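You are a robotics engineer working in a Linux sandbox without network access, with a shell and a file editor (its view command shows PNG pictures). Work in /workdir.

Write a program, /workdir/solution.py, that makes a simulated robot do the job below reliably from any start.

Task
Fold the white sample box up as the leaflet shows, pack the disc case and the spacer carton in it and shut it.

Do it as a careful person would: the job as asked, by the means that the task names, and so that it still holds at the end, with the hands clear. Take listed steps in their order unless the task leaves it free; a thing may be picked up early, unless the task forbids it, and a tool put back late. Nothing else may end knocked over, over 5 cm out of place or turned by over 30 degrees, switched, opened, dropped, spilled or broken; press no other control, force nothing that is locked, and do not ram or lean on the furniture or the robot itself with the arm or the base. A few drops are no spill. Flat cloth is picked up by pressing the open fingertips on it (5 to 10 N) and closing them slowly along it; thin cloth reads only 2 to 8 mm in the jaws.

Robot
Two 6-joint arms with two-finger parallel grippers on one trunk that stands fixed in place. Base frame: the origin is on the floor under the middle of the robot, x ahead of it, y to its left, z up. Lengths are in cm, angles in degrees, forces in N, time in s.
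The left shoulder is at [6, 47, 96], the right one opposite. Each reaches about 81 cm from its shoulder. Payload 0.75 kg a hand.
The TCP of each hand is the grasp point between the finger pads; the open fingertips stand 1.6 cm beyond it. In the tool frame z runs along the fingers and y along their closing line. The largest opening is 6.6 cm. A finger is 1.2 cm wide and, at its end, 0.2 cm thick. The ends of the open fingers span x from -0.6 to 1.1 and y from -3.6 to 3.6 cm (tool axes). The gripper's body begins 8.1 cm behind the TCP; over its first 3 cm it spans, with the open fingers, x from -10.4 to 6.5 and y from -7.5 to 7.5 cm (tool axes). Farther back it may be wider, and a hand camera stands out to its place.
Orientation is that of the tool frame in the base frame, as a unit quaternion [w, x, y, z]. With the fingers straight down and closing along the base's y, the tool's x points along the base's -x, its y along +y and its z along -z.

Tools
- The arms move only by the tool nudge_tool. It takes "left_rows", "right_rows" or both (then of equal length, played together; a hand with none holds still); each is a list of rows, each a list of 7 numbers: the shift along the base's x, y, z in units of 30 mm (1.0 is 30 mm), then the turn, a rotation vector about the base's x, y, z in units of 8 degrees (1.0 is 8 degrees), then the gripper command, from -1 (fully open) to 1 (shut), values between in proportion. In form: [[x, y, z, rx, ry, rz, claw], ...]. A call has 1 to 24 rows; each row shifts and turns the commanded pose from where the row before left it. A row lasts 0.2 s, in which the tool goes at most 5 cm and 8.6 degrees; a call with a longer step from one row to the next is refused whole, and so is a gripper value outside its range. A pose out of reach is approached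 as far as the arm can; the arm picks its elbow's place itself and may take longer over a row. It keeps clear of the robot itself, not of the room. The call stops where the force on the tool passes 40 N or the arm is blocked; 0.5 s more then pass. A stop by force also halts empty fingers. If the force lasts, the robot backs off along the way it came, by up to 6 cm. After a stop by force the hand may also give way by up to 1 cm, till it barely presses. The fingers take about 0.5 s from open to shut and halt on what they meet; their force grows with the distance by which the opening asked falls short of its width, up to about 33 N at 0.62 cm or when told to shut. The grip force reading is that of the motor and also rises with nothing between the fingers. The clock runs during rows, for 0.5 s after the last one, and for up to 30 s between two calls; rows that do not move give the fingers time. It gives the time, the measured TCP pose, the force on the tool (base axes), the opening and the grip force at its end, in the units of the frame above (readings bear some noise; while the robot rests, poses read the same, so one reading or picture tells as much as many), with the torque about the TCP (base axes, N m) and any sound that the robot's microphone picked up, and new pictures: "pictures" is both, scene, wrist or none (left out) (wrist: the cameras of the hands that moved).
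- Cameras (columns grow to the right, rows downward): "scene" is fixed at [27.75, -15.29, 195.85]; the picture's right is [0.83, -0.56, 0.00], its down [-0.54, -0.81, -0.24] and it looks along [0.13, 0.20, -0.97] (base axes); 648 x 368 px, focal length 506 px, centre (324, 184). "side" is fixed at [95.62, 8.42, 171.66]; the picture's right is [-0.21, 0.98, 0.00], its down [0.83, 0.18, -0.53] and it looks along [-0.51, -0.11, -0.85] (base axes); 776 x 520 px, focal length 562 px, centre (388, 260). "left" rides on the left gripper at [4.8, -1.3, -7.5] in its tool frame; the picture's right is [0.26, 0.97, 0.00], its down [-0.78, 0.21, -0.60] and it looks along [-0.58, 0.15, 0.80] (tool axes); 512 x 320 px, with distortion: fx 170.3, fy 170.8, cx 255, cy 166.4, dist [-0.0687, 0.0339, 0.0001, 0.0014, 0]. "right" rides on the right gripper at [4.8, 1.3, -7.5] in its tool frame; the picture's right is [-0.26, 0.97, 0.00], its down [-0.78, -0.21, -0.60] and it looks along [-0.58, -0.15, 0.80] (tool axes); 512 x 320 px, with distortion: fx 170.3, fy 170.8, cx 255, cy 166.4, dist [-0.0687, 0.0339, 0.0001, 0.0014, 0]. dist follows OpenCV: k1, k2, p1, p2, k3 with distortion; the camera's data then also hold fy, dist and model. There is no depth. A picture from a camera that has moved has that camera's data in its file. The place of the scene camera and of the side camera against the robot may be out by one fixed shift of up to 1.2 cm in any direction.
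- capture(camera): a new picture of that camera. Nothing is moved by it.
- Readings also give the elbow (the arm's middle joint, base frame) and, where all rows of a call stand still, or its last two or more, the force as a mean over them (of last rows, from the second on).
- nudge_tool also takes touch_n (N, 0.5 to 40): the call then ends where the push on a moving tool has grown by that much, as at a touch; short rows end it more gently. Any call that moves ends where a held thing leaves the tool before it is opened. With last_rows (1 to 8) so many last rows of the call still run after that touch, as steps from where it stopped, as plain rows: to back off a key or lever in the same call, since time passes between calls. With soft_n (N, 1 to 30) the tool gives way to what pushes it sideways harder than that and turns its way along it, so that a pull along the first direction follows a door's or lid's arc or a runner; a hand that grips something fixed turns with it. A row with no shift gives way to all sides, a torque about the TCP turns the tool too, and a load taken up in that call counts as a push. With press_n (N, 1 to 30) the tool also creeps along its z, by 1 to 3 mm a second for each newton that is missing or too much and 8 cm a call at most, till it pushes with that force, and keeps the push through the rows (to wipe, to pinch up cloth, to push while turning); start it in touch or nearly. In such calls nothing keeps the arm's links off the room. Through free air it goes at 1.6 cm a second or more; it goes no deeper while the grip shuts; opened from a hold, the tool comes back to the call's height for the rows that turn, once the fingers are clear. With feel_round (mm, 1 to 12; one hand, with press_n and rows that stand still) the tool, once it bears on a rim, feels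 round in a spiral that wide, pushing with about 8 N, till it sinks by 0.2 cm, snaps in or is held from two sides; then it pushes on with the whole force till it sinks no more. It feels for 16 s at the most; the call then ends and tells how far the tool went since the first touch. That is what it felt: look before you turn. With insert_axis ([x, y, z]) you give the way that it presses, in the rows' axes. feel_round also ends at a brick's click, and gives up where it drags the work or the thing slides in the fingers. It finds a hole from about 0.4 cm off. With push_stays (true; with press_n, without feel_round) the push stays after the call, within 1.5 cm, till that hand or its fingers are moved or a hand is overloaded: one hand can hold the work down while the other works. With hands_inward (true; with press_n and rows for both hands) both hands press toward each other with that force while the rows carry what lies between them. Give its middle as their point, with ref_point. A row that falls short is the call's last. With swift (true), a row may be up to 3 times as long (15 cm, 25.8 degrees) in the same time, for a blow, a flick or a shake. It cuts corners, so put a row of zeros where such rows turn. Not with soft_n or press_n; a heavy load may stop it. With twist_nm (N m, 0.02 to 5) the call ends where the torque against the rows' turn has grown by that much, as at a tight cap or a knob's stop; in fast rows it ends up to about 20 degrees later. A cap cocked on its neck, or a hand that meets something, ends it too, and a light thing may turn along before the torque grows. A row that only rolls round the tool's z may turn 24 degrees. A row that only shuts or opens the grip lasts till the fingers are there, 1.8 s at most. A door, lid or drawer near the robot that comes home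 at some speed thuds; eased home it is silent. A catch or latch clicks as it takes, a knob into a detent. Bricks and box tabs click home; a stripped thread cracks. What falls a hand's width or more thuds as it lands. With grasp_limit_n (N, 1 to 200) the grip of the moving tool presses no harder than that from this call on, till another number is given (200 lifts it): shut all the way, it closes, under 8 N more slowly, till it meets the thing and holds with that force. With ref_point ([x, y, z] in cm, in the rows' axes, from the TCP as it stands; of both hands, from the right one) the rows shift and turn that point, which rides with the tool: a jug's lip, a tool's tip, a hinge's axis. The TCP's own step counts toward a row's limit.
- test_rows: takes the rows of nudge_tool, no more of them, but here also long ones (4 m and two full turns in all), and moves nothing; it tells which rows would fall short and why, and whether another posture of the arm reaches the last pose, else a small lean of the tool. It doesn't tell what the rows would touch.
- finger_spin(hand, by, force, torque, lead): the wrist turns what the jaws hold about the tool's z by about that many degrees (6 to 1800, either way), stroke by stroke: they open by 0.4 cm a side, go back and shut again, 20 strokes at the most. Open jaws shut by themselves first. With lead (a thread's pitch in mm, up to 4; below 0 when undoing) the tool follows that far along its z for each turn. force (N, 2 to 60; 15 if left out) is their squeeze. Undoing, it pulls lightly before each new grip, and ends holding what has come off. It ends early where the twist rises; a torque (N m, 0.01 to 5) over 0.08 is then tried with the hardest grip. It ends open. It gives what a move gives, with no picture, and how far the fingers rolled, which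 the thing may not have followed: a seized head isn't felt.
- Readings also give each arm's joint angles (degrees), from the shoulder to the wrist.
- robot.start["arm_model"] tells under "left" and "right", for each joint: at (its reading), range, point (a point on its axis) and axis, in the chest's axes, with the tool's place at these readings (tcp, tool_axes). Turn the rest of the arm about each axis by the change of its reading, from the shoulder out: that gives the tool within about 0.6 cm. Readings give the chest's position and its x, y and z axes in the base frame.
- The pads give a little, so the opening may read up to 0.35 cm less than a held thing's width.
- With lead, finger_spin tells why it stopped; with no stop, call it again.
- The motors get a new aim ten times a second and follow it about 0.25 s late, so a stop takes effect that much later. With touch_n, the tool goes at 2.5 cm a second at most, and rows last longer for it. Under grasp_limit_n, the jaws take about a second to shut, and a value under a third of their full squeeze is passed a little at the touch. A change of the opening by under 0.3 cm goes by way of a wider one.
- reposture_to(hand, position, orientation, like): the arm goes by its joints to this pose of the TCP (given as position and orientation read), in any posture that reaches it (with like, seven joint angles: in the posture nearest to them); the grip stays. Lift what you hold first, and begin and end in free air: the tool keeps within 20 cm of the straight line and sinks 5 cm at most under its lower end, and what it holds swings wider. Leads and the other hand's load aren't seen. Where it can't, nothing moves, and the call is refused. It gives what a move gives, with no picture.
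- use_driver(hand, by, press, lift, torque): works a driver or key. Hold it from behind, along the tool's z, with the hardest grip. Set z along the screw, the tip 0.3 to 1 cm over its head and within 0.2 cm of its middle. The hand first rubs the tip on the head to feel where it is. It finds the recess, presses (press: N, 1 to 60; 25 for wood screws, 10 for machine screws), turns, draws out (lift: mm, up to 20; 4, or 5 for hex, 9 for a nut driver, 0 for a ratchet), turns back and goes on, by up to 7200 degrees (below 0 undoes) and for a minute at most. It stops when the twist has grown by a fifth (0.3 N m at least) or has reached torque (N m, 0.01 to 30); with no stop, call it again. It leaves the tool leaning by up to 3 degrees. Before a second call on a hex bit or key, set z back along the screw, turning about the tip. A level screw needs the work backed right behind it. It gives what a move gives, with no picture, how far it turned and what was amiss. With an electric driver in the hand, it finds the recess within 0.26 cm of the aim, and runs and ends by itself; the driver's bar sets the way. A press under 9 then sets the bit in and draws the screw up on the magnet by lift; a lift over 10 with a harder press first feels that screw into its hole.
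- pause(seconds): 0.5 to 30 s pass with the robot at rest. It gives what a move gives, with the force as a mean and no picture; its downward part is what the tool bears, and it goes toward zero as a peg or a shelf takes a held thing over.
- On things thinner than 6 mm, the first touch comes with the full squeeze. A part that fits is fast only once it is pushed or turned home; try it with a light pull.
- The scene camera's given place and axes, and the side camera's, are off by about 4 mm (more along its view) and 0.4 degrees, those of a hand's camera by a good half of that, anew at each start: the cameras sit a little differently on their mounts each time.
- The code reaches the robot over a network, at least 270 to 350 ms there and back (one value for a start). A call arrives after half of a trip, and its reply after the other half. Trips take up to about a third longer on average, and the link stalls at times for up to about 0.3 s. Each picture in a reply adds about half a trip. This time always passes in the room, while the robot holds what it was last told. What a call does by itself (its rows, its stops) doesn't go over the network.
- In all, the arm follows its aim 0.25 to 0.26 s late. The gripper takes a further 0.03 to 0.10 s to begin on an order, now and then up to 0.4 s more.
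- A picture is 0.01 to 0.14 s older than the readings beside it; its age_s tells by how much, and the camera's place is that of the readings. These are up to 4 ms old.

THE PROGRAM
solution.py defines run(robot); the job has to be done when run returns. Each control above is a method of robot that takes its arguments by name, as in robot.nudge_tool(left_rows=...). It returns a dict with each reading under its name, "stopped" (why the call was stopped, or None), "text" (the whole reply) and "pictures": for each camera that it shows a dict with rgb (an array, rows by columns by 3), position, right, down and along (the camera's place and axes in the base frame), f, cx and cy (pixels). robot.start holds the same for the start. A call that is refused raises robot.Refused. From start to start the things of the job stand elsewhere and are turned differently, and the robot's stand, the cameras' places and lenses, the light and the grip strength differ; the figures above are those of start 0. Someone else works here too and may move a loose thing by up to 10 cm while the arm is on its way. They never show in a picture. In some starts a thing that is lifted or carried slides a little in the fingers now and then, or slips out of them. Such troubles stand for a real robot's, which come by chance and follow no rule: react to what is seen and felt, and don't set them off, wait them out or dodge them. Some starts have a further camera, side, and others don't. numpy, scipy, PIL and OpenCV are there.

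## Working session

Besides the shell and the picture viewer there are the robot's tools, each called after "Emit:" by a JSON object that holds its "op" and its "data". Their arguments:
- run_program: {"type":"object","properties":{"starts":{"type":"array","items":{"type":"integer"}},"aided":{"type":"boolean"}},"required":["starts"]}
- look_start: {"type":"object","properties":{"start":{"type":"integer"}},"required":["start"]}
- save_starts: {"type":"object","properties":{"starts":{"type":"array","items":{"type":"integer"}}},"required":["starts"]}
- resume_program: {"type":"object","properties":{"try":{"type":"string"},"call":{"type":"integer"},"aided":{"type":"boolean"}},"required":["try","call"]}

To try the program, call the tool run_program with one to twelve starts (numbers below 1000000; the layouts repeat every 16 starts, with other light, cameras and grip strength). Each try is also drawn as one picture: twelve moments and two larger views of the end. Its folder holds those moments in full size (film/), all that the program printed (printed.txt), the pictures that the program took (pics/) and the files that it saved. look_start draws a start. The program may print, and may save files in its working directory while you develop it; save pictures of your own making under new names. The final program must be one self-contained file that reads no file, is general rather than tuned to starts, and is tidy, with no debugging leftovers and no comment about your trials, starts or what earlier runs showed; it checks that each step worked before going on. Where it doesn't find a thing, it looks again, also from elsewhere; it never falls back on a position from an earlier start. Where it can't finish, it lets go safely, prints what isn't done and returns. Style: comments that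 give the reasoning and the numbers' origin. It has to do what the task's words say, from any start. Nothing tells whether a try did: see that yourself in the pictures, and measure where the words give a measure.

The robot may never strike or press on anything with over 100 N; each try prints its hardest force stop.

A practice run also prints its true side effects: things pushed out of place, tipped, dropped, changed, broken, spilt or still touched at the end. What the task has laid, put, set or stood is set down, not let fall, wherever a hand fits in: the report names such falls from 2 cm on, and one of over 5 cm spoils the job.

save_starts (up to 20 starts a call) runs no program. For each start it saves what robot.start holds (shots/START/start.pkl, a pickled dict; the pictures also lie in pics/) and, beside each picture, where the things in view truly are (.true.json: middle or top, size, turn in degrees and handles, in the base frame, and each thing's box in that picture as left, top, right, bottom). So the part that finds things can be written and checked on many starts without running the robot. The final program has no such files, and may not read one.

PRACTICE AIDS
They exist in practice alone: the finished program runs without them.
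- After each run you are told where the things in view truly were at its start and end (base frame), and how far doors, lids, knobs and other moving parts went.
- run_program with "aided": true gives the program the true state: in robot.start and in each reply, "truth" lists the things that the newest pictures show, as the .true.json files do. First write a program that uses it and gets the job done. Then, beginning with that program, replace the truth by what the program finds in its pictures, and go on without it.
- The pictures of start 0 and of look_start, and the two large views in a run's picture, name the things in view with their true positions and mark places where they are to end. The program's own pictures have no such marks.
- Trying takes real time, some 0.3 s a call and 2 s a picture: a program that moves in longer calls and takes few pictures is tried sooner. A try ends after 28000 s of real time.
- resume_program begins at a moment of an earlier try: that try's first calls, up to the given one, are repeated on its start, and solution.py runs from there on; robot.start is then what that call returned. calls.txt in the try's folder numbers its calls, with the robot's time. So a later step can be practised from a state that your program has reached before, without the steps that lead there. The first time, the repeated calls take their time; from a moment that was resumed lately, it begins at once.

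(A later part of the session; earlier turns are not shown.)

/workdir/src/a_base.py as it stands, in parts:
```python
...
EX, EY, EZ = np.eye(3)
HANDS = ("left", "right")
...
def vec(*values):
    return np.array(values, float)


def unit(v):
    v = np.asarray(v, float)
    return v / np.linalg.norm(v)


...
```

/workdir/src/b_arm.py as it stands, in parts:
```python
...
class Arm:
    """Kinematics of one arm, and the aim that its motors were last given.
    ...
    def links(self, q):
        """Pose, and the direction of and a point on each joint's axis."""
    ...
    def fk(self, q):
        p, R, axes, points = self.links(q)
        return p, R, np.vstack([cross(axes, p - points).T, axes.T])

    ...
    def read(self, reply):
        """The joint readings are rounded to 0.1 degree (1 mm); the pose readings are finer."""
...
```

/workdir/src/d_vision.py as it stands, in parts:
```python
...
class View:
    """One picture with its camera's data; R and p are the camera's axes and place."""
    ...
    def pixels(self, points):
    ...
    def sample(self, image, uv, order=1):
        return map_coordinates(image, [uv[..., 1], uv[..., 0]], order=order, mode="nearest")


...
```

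Emit:
{"op": "run_program", "data": {"starts": [9], "aided": true}}

```text
start 9: the program crashed; ended at 34 s after 24 calls; force stops 0; side effects: flatbox is still touched; picture: runs/011_start9/film.png
truly, at the start (base frame, cm): white sample box middle [39.9, 0.0, 74.1], turned -7.0 degrees; disc case middle [37.9, -31.0, 75.1], turned -148.0 degrees; white sample box inside top [39.9, 0.2, 74.3], turned -7.0 degrees; spacer carton middle [52.0, -32.1, 75.1], turned -54.0 degrees; white sample box left side middle [28.3, 1.5, 74.1], turned to -0.0 degrees (shut 90.0, open 0.0); white sample box back wall middle [41.3, 11.7, 74.1], turned to -0.0 degrees (shut 90.0, open 0.0); white sample box left back ear middle [29.7, 13.0, 74.1], turned to 0.0 degrees (shut 90.0, open 0.0); white sample box front wall middle [38.5, -11.6, 74.1], turned to -0.0 degrees (shut 90.0, open 0.0); white sample box left front ear middle [26.9, -10.2, 74.1], turned to -0.0 degrees (shut 90.0, open 0.0); white sample box right side middle [51.5, -1.4, 74.1], turned to 0.0 degrees (shut 90.0, open 0.0); white sample box wall top middle [38.1, -14.5, 74.1], turned to -0.0 degrees (shut 90.0, open 0.0); white sample box right back ear middle [52.9, 10.2, 74.1], turned to 0.0 degrees (shut 90.0, open 0.0); white sample box inner wall middle [37.8, -17.3, 74.1], turned to -0.0 degrees (shut 90.0, open 0.0); white sample box lid middle [42.7, 22.8, 74.1], turned to 0.0 degrees (shut 90.0, open 0.0); white sample box left lid wing middle [32.1, 24.4, 74.1], turned to 0.0 degrees (shut 90.0, open 0.0); white sample box right front ear middle [50.1, -13.0, 74.1], turned to -0.0 degrees (shut 90.0, open 0.0)
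truly, at the end (base frame, cm): white sample box middle [39.7, 0.2, 74.1], turned -7.0 degrees; disc case middle [37.9, -31.0, 75.1], turned -148.0 degrees; white sample box inside top [39.7, 0.3, 74.3], turned -7.0 degrees; spacer carton middle [52.0, -32.1, 75.1], turned -54.0 degrees; white sample box left side middle [28.1, 1.6, 74.2], turned to 1.5 degrees (shut 90.0, open 0.0); white sample box left front ear middle [26.6, -10.0, 74.2], turned to 0.0 degrees (shut 90.0, open 0.0); white sample box left back ear middle [29.6, 13.2, 74.2], turned to 0.0 degrees (shut 90.0, open 0.0); white sample box front wall middle [38.2, -11.5, 74.2], turned to 0.0 degrees (shut 90.0, open 0.0); white sample box back wall middle [41.2, 11.8, 74.2], turned to 0.0 degrees (shut 90.0, open 0.0); white sample box wall top middle [37.9, -14.3, 74.2], turned to -0.0 degrees (shut 90.0, open 0.0); white sample box inner wall middle [37.5, -17.2, 74.2], turned to -0.0 degrees (shut 90.0, open 0.0); white sample box right side middle [51.3, -1.3, 74.2], turned to 0.0 degrees (shut 90.0, open 0.0); white sample box left lid wing middle [32.0, 24.6, 74.2], turned to 0.0 degrees (shut 90.0, open 0.0); white sample box right front ear middle [49.8, -13.0, 74.2], turned to 0.0 degrees (shut 90.0, open 0.0); white sample box right back ear middle [52.8, 10.3, 74.2], turned to 0.1 degrees (shut 90.0, open 0.0); white sample box lid middle [42.6, 22.9, 74.2], turned to -0.0 degrees (shut 90.0, open 0.0)
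truly, parts that move: white sample box left side turns from 90 (shut) to 0 (open) degrees: -0 at the start, -0 to 14.2 on the way, 1.5 at the end; white sample box back wall turns from 90 (shut) to 0 (open) degrees: -0 at the start, -0 to -0 on the way, 0 at the end; white sample box left back ear turns from 90 (shut) to 0 (open) degrees: 0 at the start, 0 to 0 on the way, 0 at the end; white sample box front wall turns from 90 (shut) to 0 (open) degrees: -0 at the start, -0 to -0 on the way, 0 at the end; white sample box left front ear turns from 90 (shut) to 0 (open) degrees: -0 at the start, -0 to -0 on the way, 0 at the end; white sample box right side turns from 90 (shut) to 0 (open) degrees: 0 at the start, 0 to 0 on the way, 0 at the end; white sample box wall top turns from 90 (shut) to 0 (open) degrees: -0 at the start, -0 to -0 on the way, -0 at the end; white sample box right back ear turns from 90 (shut) to 0 (open) degrees: 0 at the start, 0 to 0.1 on the way, 0.1 at the end
(np.float64(0.9724137931034482), 282)
(np.float64(0.9019607843137255), 92)
(np.float64(0.8727272727272727), 96)
#10  l tip [-11.46  -0.09   4.22] miss [-0.06 -0.04  0.06] F [-0.7 -0.6 -0.9] gap 6.61 0.3  ([39.9, 0.0], -7.0, 0)
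(np.float64(0.9191919191919192), 91)
#12  l tip [-11.38   0.17   0.85] miss [0.03 0.09 0.01] F [-1.2  1.1 -0.4] gap 6.61 0.0  ([39.9, 0.0], -7.0, 0)
#14 ready l tip [-11.35   0.02   0.7 ] miss [-0.    0.02 -0.05] F [-0.1 -0.4 -2. ] gap 6.61 0.1  ([39.9, 0.0], -7.0, 0)
#15 down l tip [-11.44   0.15  -0.27] miss [-0.09  0.15 -0.42] F [ 1.6 -3.   7.8] gap 6.61 0.1  ([39.9, 0.1], -7.0, 0)
(np.float64(0.900990099009901), 91)
#16 down l tip [-11.44   0.21  -0.32] miss [-0.09  0.15 -0.42] F [ 1.6 -3.   7.8] gap 6.61 0.1  ([39.9, 0.1], -7.0, 0)
#17 shut l tip [-11.31   0.26  -0.27] miss [-0.21  0.26 -0.43] F [ 1.3 -1.1 11.6] gap 6.02 6.6  ([39.8, 0.1], -7.0, 0)
#19 phi 3 l tip [-11.26   0.32  -0.  ] miss [-0.17  0.33 -0.47] F [-2.   0.8  6.7] gap 5.99 5.0 LS=7 ([39.8, 0.1], -7.0, 0)
#20 phi 6 l tip [-11.24   0.29   0.14] miss [-0.16  0.29 -0.49] F [-0.4 -2.2 11.5] gap 5.96 8.8 LS=10 ([39.8, 0.1], -7.0, 0)
#21 phi 10 l tip [-11.24   0.28   0.32] miss [-0.19  0.29 -0.52] F [-1.2 -0.4 10.7] gap 5.91 6.8 LS=14 ([39.8, 0.1], -7.0, 0)
#22 phi 15 l tip [-10.97   0.42   0.51] miss [ 0.01  0.43 -0.59] F [ 1.2 -2.7  9.9] gap 5.21 0.0 LS=2 ([39.7, 0.1], -7.0, 0)
#23 phi 20 l tip [-10.88   0.43   0.71] miss [-0.01  0.43 -0.64] F [-2.5  0.3  6.5] gap 5.07 0.1 LS=2 ([39.7, 0.2], -7.0, 0)
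#24 phi 28 l tip [-10.72   0.42   1.01] miss [-0.05  0.43 -0.71] F [-3.6  1.2  9.8] gap 5.04 0.0 LS=2 ([39.7, 0.2], -7.0, 0)
Traceback (most recent call last):
  File "solution.py", line 680, in run
    straddle(g,'left','left side',0,0,1)
    ~~~~~~~~^^^^^^^^^^^^^^^^^^^^^^^^^^^^
  File "solution.py", line 669, in straddle
    g.move(h,(*pose(phi,d),d-1),step=1); rep(g,h,'phi %d'%phi)
    ~~~~~~^^^^^^^^^^^^^^^^^^^^^^^^^^^^^
  File "solution.py", line 586, in move
    self.play({hand: self.rows(hand, way, step)}, **options)
                     ~~~~~~~~~^^^^^^^^^^^^^^^^^
  File "solution.py", line 572, in rows
    raise Failed("a pose is out of the %s arm's reach" % hand)
<run_path>.Failed: a pose is out of the left arm's reach
```

View /workdir/dev/a.png

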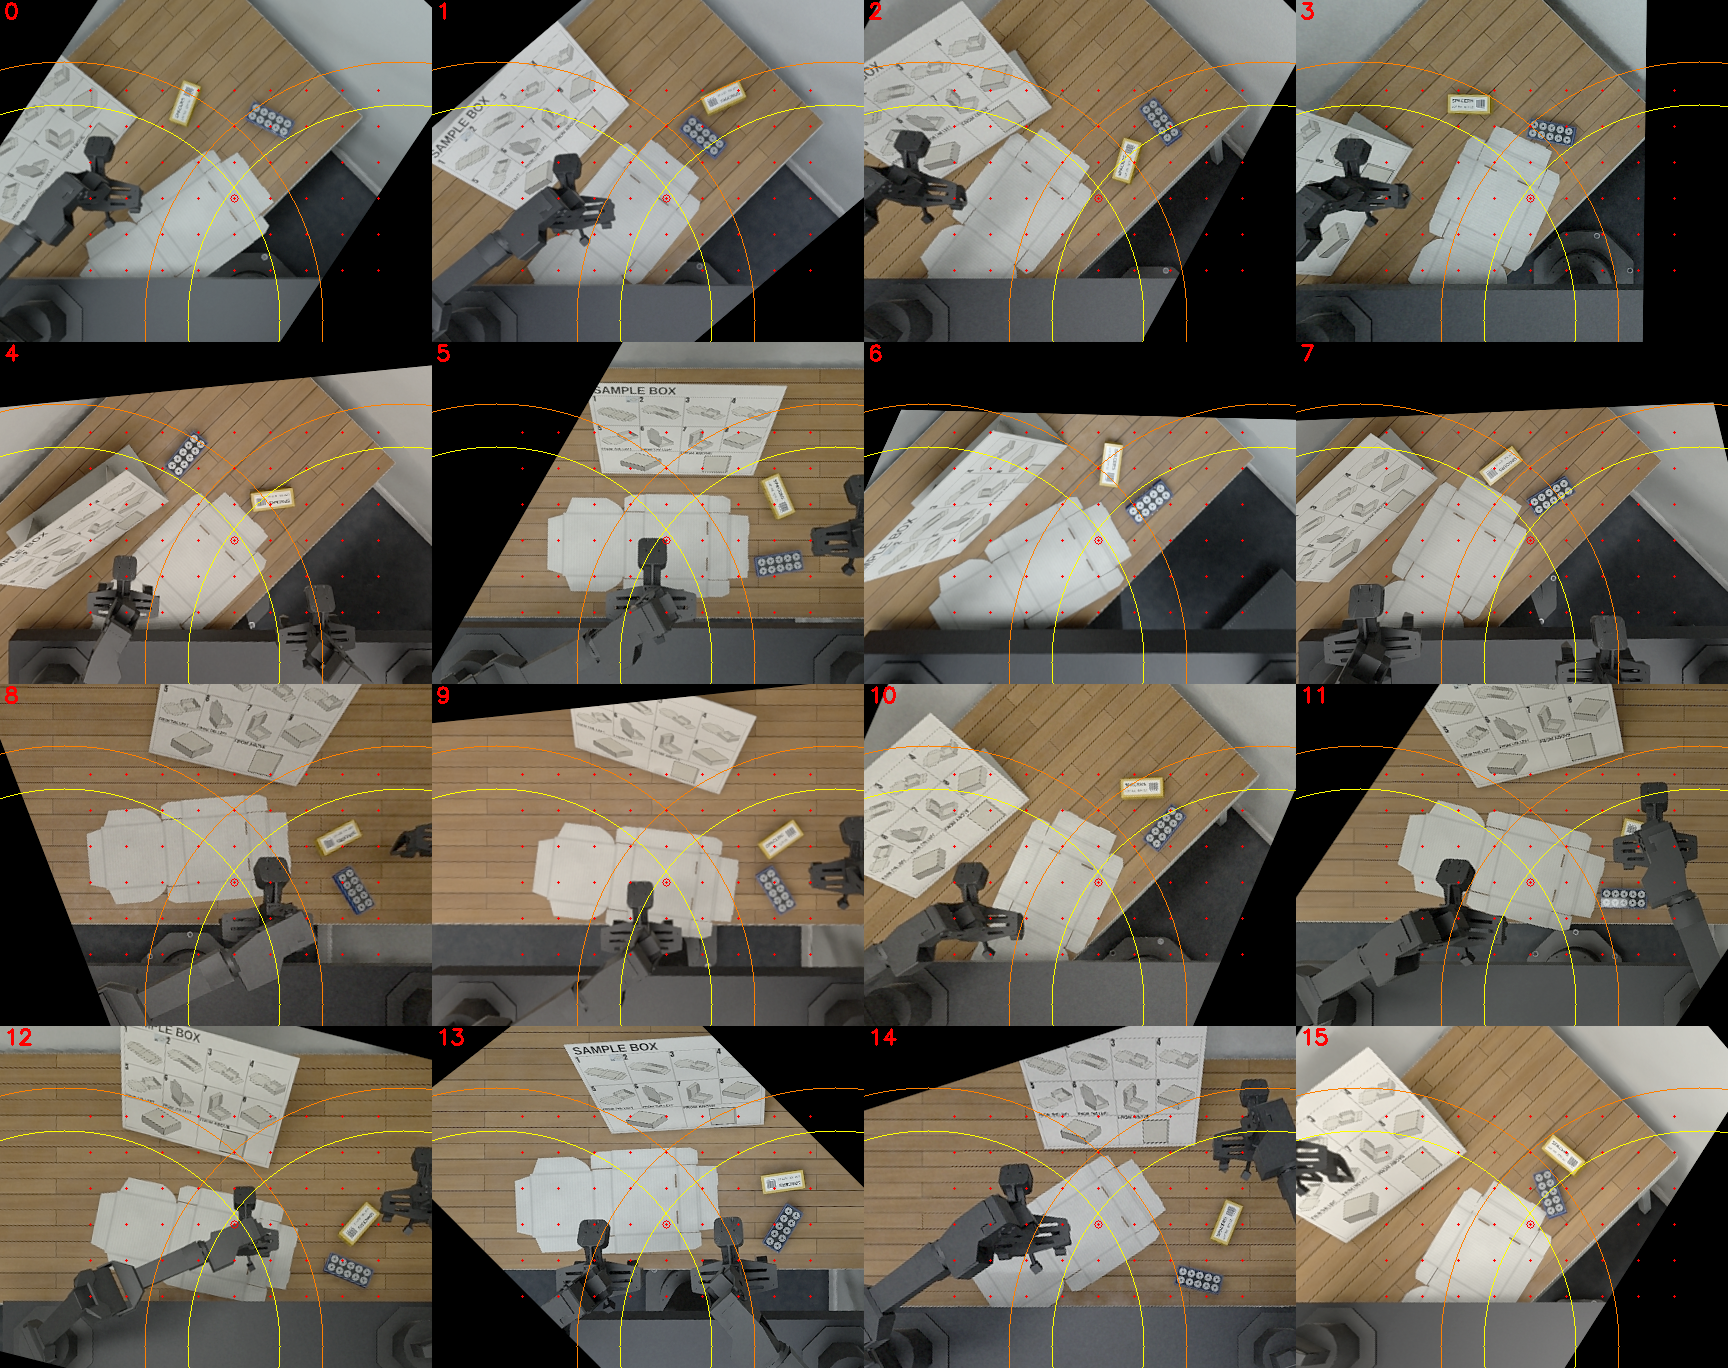

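```bash
cd /workdir; ls runs/011*/pics | grep png | tr '\n' ' '; python - <<'E'
import cv2,glob,numpy as np
fs=sorted(glob.glob('runs/011*/pics/*left.png'))[-2:]
ims=[cv2.resize((255*(cv2.imread(f)/255.)**.6).astype('u1')[90:260,130:400],None,fx=3.2,fy=3.2,interpolation=cv2.INTER_CUBIC) for f in fs]
cv2.imwrite('dev/a.png',np.hstack(ims))
E
```

```text
000_left.png 000_right.png 000_scene.png 000_side.png 003_scene.png 006_left.png 011_left.png 014_left.png 019_left.png 021_left.png 
```

View /workdir/dev/a.png

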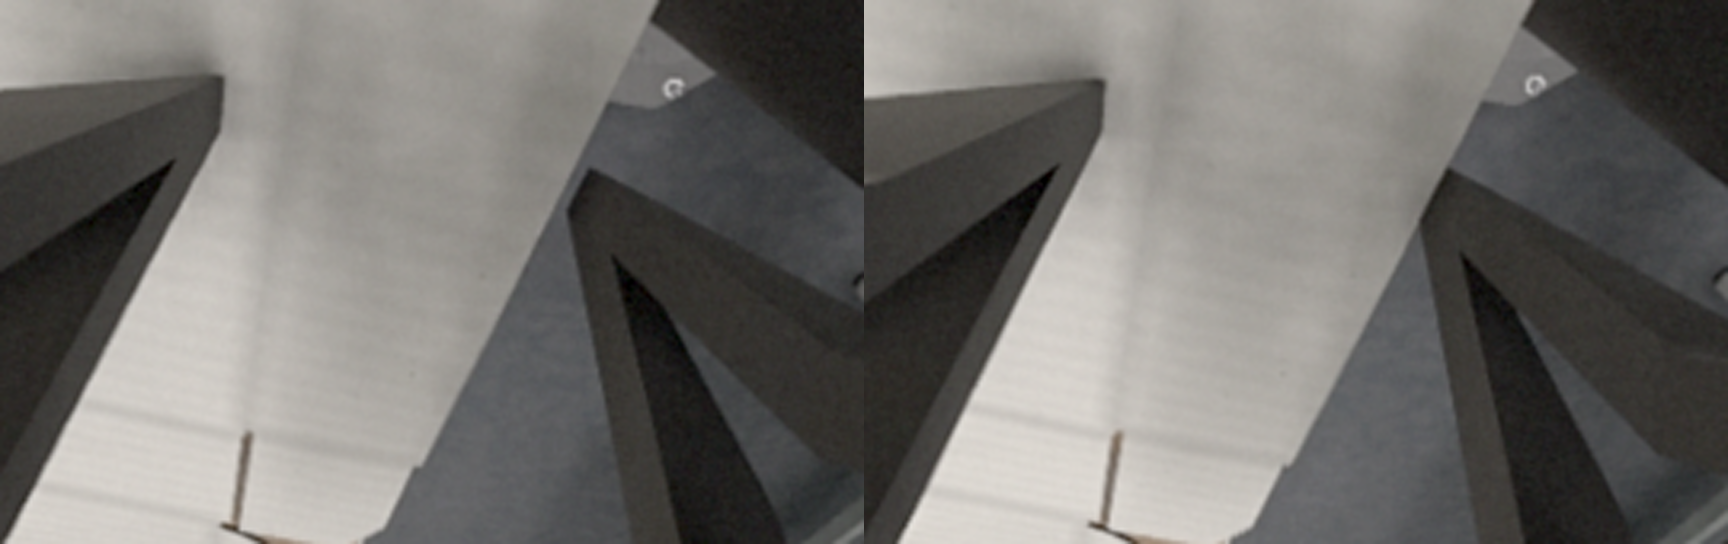

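```bash
cd /workdir; cat > dev/head.py <<'E'
import sys,glob,json,pickle,time
exec(''.join(open(f).read() for f in sorted(glob.glob('/workdir/src/[a-y]_*.py'))))
np.set_printoptions(precision=2,suppress=True,linewidth=200)
def load(f):
    P=json.load(open(f[:-4]+'.json')); P['rgb']=cv2.imread(f)[...,::-1].copy(); return P
E
cat > dev/t2.py <<'E'
exec(open('/workdir/dev/head.py').read())
from scipy.optimize import least_squares
def toolview(h,P,st):
    a=Arm(h,st); v=View(h,st['pictures'][h]); p,R=a.fk(a.q)[:2]; w=View(h,P); w.R,w.p=R.T@v.R,R.T@(v.p-p); return w
st=pickle.load(open('shots/9/start.pkl','rb'))
v=toolview('left',load('runs/011_start9/pics/019_left.png'),st)
def back(u,n,d):
    u=vec(*u)/3.2+[130,90]-.34
    f=lambda X:np.r_[v.pixels(X)-u,100*(X@n-d)]
    return least_squares(f,vec(0,0,0)).x
for u in[(223,75),(221,130),(110,335)]: print(back(u,EY,-3.35))
for u in[(590,169),(568,212),(590,340)]: print(back(u,EY,3.35))
print(back((90,85),vec(1,0,.34),.5),back((700,224),vec(1,0,.34),.5))
# model: tip half width w, tip z=0, inner face y=g
def model(m,s):
    segs=[]
    for side,(top,bot) in zip((-1,1),(m[0:4].reshape(2,2),m[4:8].reshape(2,2))):
        g=side*m[8]; w=m[9]
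        A=vec(w,g,0);Bb=vec(-w,g,0); T0=vec(w,g+side*top[0],0)
        segs+=[(T0,T0+2*vec(.34,side*top[1],-1),1),(A,Bb,2),(Bb,Bb+2.5*vec(-bot[0],side*bot[1],-1),3)]
    X=[];D=[]
    for a,b,k in segs:
        for t in np.linspace(.2,.8 if k==2 else 1,5 if k==2 else 8): X.append(a+(b-a)*t); D.append(unit(b-a))
    return np.array(X)*[1,s,1],np.array(D)*[1,s,1]
def measure(v,X,D,rad):
    im=np.log(cv2.GaussianBlur(v.rgb.max(2),(0,0),.6)+60); uv=v.pixels(X); t=v.pixels(X+.05*D)-uv; n=t[:,::-1]*[1,-1]; n/=np.linalg.norm(n,axis=1)[:,None]
    C=np.c_[0*X[:,0],np.sign(X[:,1])*3.7,0*X[:,0]-1.]; n*=np.sign(((uv-v.pixels(C))*n).sum(1))[:,None]
    k=np.arange(-rad,rad+.1,.25); pr=v.sample(cv2.GaussianBlur(v.rgb.max(2),(0,0),.6),uv[:,None]+n[:,None]*k[:,None],3); g=np.gradient(pr,axis=1); j=g.argmax(1).clip(1,len(k)-2); i=np.arange(len(j))
    a,b,c=g[i,j-1],g[i,j],g[i,j+1]; return uv+n*(k[j]+.125*(a-c)/np.minimum(a-2*b+c,-1e-6))[:,None],n,b>2.5
m=vec(0,.45,.3,0,0,.45,.3,0,3.35,.52)
V=[]
for s in range(16):
    st=pickle.load(open(f'shots/{s}/start.pkl','rb'))
    for h in HANDS: V.append((s,h,toolview(h,st['pictures'][h],st),st[h+'_opening']))
T=np.zeros((len(V),3))
for rad in(10,7,4,3,2):
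    obs=[]
    for i,(s,h,v,op) in enumerate(V):
        X,D=model(m,1 if h=='left' else -1); obs.append(measure(v,X+T[i],D,rad))
    def res(z,split=False):
        mm=np.r_[z[:8],3.35,z[8]]; TT=z[9:].reshape(-1,3); o=[]
        for i,(s,h,v,op) in enumerate(V):
            X,D=model(mm,1 if h=='left' else -1); u,n,ok=obs[i]; o.append(((v.pixels(X+TT[i])-u)*n).sum(1)*ok)
        return o if split else np.r_[np.concatenate(o),TT.ravel()*.5,(mm-vec(0,.45,.3,0,0,.45,.3,0,3.35,.52))*3]
    z=least_squares(res,np.r_[m[:8],m[9],T.ravel()],loss='cauchy',f_scale=rad/6,max_nfev=12).x; m=np.r_[z[:8],3.35,z[8]]; T=z[9:].reshape(-1,3)
print(m); good=[]
for (s,h,v,op),t,r,o in zip(V,T,res(z,1),obs):
    n=(o[2]&(np.abs(r)<.6)).sum(); print(s,h[0],op,t,n,end=' | ' if h=='left' else '\n')
    if n>30: good.append(t*[1,1 if h=='left' else -1,1])
print(len(good),np.mean(good,0),np.std(good,0))
E
python dev/t2.py
```

```text
[ 1.07 -3.35 -0.5 ]
[-0.01 -3.35 -0.33]
[-0.37 -3.35 -4.92]
[ 0.87  3.35 -0.13]
[-0.11  3.35 -0.15]
[-0.83  3.35 -2.92]
[ 1.33 -4.55 -2.45] [ 1.07  4.83 -1.66]
[ 0.29  0.01  0.3   0.08  0.25 -0.11  0.29  0.06  3.35  0.48]
0 l 6.6 [ 0.69 -0.23  0.01] 40 | 0 r 6.6 [-0.06 -0.11  0.41] 34
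1 l 6.59 [ 0.55 -0.15  0.34] 41 | 1 r 6.59 [ 0.51  0.05 -0.07] 29
2 l 6.6 [ 0.5  -0.13 -0.35] 42 | 2 r 6.6 [ 0.51  0.04 -0.58] 27
3 l 6.6 [ 0.1  -0.3   0.13] 42 | 3 r 6.6 [-0.11 -0.15  0.78] 31
4 l 6.59 [ 0.71 -0.17 -0.1 ] 37 | 4 r 6.59 [ 0.55 -0.24 -0.02] 42
5 l 6.6 [ 0.19 -0.28  0.19] 42 | 5 r 6.6 [ 0.54  0.09 -0.08] 42
6 l 6.61 [0.03 0.14 0.28] 40 | 6 r 6.61 [ 0.16 -0.33  0.36] 42
7 l 6.6 [-0.15  0.22  0.42] 41 | 7 r 6.6 [-0.12  0.14  0.28] 41
8 l 6.59 [ 0.26  0.19 -0.31] 40 | 8 r 6.59 [ 0.41 -0.31  0.14] 42
9 l 6.61 [ 0.38 -0.05 -0.14] 42 | 9 r 6.61 [ 0.68 -0.15 -0.35] 42
10 l 6.6 [0.4  0.17 0.21] 41 | 10 r 6.6 [0.41 0.03 0.13] 34
11 l 6.59 [ 0.38 -0.1   0.1 ] 42 | 11 r 6.59 [0.34 0.11 0.25] 42
12 l 6.6 [0.08 0.3  0.3 ] 39 | 12 r 6.6 [0.58 0.13 0.17] 40
13 l 6.6 [-0.06 -0.1   0.24] 42 | 13 r 6.6 [0.19 0.16 0.48] 42
14 l 6.6 [0.13 0.12 0.49] 42 | 14 r 6.6 [ 0.48  0.12 -0.21] 41
15 l 6.6 [ 0.69 -0.05 -0.01] 42 | 15 r 6.6 [0.08 0.07 0.25] 36
30 [0.3  0.   0.15] [0.26 0.18 0.26]
```

```bash
cd /workdir; python - <<'E'
s=open('dev/t2.py').read()
s=s.replace("vec(.34,side*top[1],-1)","vec(.15,side*top[1],-1)").replace("3.35","3.3").replace("return np.array(X)*[1,s,1]","return (np.array(X)+[.38,0,0])*[1,s,1]").replace("m=vec(0,.45,.3,0,0,.45,.3,0,3.3,.52)","m=vec(.25,.1,.3,0.07,.25,.1,.3,0.07,3.3,.48)").replace("(mm-vec(0,.45,.3,0,0,.45,.3,0,3.3,.52))","(mm-vec(.25,.1,.3,0.07,.25,.1,.3,0.07,3.3,.48))")
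open('dev/t2.py','w').write(s)
E
python dev/t2.py | tail -18
```

```text
[-0.32  0.59  0.3   0.08 -0.57  0.69  0.31  0.07  3.3   0.57]
0 l 6.6 [ 0.47 -0.24 -0.13] 41 | 0 r 6.6 [-0.28 -0.09  0.26] 35
1 l 6.59 [ 0.34 -0.17  0.21] 40 | 1 r 6.59 [ 0.29  0.07 -0.2 ] 28
2 l 6.6 [ 0.28 -0.15 -0.48] 41 | 2 r 6.6 [ 0.29  0.07 -0.71] 26
3 l 6.6 [-0.12 -0.32 -0.01] 41 | 3 r 6.6 [-0.32 -0.13  0.64] 29
4 l 6.59 [ 0.49 -0.19 -0.24] 36 | 4 r 6.59 [ 0.33 -0.22 -0.16] 41
5 l 6.6 [-0.02 -0.29  0.05] 41 | 5 r 6.6 [ 0.32  0.11 -0.22] 41
6 l 6.61 [-0.19  0.11  0.13] 41 | 6 r 6.61 [-0.06 -0.31  0.22] 40
7 l 6.6 [-0.37  0.2   0.27] 41 | 7 r 6.6 [-0.33  0.16  0.13] 41
8 l 6.59 [ 0.04  0.17 -0.44] 40 | 8 r 6.59 [ 0.19 -0.29 -0.  ] 41
9 l 6.61 [ 0.16 -0.06 -0.28] 41 | 9 r 6.61 [ 0.46 -0.13 -0.48] 41
10 l 6.6 [0.19 0.15 0.07] 40 | 10 r 6.6 [ 0.2   0.05 -0.01] 33
11 l 6.59 [ 0.16 -0.12 -0.04] 41 | 11 r 6.59 [0.13 0.13 0.1 ] 41
12 l 6.6 [-0.13  0.27  0.16] 41 | 12 r 6.6 [0.36 0.15 0.03] 41
13 l 6.6 [-0.27 -0.12  0.09] 41 | 13 r 6.6 [-0.03  0.18  0.34] 41
14 l 6.6 [-0.09  0.1   0.33] 41 | 14 r 6.6 [ 0.26  0.14 -0.35] 41
15 l 6.6 [ 0.48 -0.07 -0.14] 40 | 15 r 6.6 [-0.13  0.09  0.12] 37
29 [ 0.1  -0.02 -0.02] [0.26 0.18 0.23]
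```

```bash
cd /workdir; python - <<'E'
s=open('dev/t2.py').read()
s=s.replace("vec(.15,side*top[1],-1)","vec(m[10],side*top[1],-1)").replace("[.38,0,0]","[.5,0,0]").replace("vec(.25,.1,.3,0.07,.25,.1,.3,0.07,3.3,.48)","vec(.1,.45,.3,0.07,.1,.45,.3,0.07,3.3,.6,0.1)")
s=s.replace("mm=np.r_[z[:8],3.3,z[8]]; TT=z[9:]","mm=np.r_[z[:4],z[:4],3.3,z[8],z[4]]; TT=z[9:]").replace("m=np.r_[z[:8],3.3,z[8]]; T=","m=np.r_[z[:4],z[:4],3.3,z[8],z[4]]; T=").replace("np.r_[m[:8],m[9],T.ravel()]","np.r_[m[:4],m[10],m[5:8],m[9],T.ravel()]").replace("0.1))*3]","0.1))*.3]")
open('dev/t2.py','w').write(s)
E
python dev/t2.py | tail -18
```

```text
[0.24 0.39 0.35 0.09 0.24 0.39 0.35 0.09 3.3  0.48 0.22]
0 l 6.6 [ 0.27 -0.24 -0.12] 42 | 0 r 6.6 [-0.5  -0.09  0.26] 35
1 l 6.59 [ 0.13 -0.17  0.22] 41 | 1 r 6.59 [ 0.09  0.07 -0.2 ] 29
2 l 6.6 [ 0.07 -0.15 -0.47] 42 | 2 r 6.6 [ 0.08  0.07 -0.72] 28
3 l 6.6 [-0.33 -0.32 -0.02] 42 | 3 r 6.6 [-0.53 -0.12  0.63] 31
4 l 6.59 [ 0.28 -0.19 -0.24] 34 | 4 r 6.59 [ 0.12 -0.23 -0.15] 42
5 l 6.6 [-0.24 -0.29  0.05] 42 | 5 r 6.6 [ 0.12  0.11 -0.22] 42
6 l 6.61 [-0.41  0.12  0.13] 42 | 6 r 6.61 [-0.28 -0.31  0.22] 42
7 l 6.6 [-0.59  0.2   0.25] 42 | 7 r 6.6 [-0.56  0.16  0.11] 42
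8 l 6.59 [-0.17  0.17 -0.45] 41 | 8 r 6.59 [-0.01 -0.29  0.01] 42
9 l 6.61 [-0.05 -0.06 -0.27] 42 | 9 r 6.61 [ 0.26 -0.13 -0.47] 42
10 l 6.6 [-0.02  0.15  0.08] 41 | 10 r 6.6 [-0.01  0.04 -0.01] 34
11 l 6.59 [-0.05 -0.12 -0.03] 42 | 11 r 6.59 [-0.08  0.13  0.1 ] 42
12 l 6.6 [-0.35  0.28  0.16] 42 | 12 r 6.6 [0.16 0.15 0.04] 41
13 l 6.6 [-0.49 -0.12  0.08] 42 | 13 r 6.6 [-0.23  0.18  0.34] 42
14 l 6.6 [-0.3   0.1   0.33] 42 | 14 r 6.6 [ 0.05  0.14 -0.34] 41
15 l 6.6 [ 0.28 -0.07 -0.13] 42 | 15 r 6.6 [-0.35  0.1   0.1 ] 35
30 [-0.13 -0.02  0.01] [0.27 0.18 0.25]
```

```bash
cd /workdir; cat > dev/t3.py <<'E'
exec(open('/workdir/dev/head.py').read())
for s in(9,2):
  st=pickle.load(open(f'shots/{s}/start.pkl','rb'))
  for h in HANDS:
    a=Arm(h,st); p,R,ax,pt=a.links(np.zeros(6)); print(h,p,R.ravel(),'\n',np.c_[ax,pt].ravel())
E
python dev/t3.py; python - <<'E'
import cv2,numpy as np
im=cv2.imread('/workdir/runs/011_start9/film.png'); print(im.shape)
E
ls /workdir/runs/011_start9/film
```

```text
left [ 11.94  47.02 177.59] [ 1.  0. -0. -0.  1.  0.  0. -0.  1.] 
 [  0.     0.    -1.     5.99  47.02  91.22   0.     1.     0.     5.99  47.02  96.02   0.     1.     0.    11.95  47.01 126.02   0.    -0.    -1.    11.95  47.02 146.02   0.     1.    -0.    11.95
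  47.02 156.01   0.    -0.    -1.    11.95  47.02 166.49]
right [ 11.93 -46.98 177.59] [ 1. -0. -0.  0.  1.  0.  0. -0.  1.] 
 [  0.     0.     1.     5.99 -46.98  91.22   0.     1.     0.     5.99 -46.98  96.02   0.     1.    -0.    11.94 -46.98 126.02  -0.     0.     1.    11.94 -46.97 146.01   0.     1.    -0.    11.94
 -46.97 156.01   0.     0.     1.    11.94 -46.98 166.49]
left [ 11.95  47.   177.56] [ 1.  0. -0. -0.  1. -0.  0.  0.  1.] 
 [  0.     0.    -1.     6.    47.    91.2   -0.     1.     0.     6.    47.    96.    -0.     1.     0.    11.96  47.   126.     0.     0.    -1.    11.96  47.   145.99  -0.     1.    -0.    11.96
  47.   155.99   0.     0.    -1.    11.95  47.   166.46]
right [ 11.96 -47.   177.58] [ 1. -0. -0.  0.  1.  0.  0. -0.  1.] 
 [  0.     0.     1.     6.   -47.    91.19   0.     1.     0.     6.   -47.    96.     0.     1.    -0.    11.96 -47.   126.    -0.     0.     1.    11.96 -47.   146.    -0.     1.    -0.    11.96
 -47.   156.     0.    -0.     1.    11.97 -47.   166.48]
(1000, 1280, 3)
00_0s.png
01_4s.png
02_4s.png
03_10s.png
04_15s.png
05_15s.png
06_21s.png
07_21s.png
08_27s.png
09_32s.png
10_32s.png
11_34s.png
```

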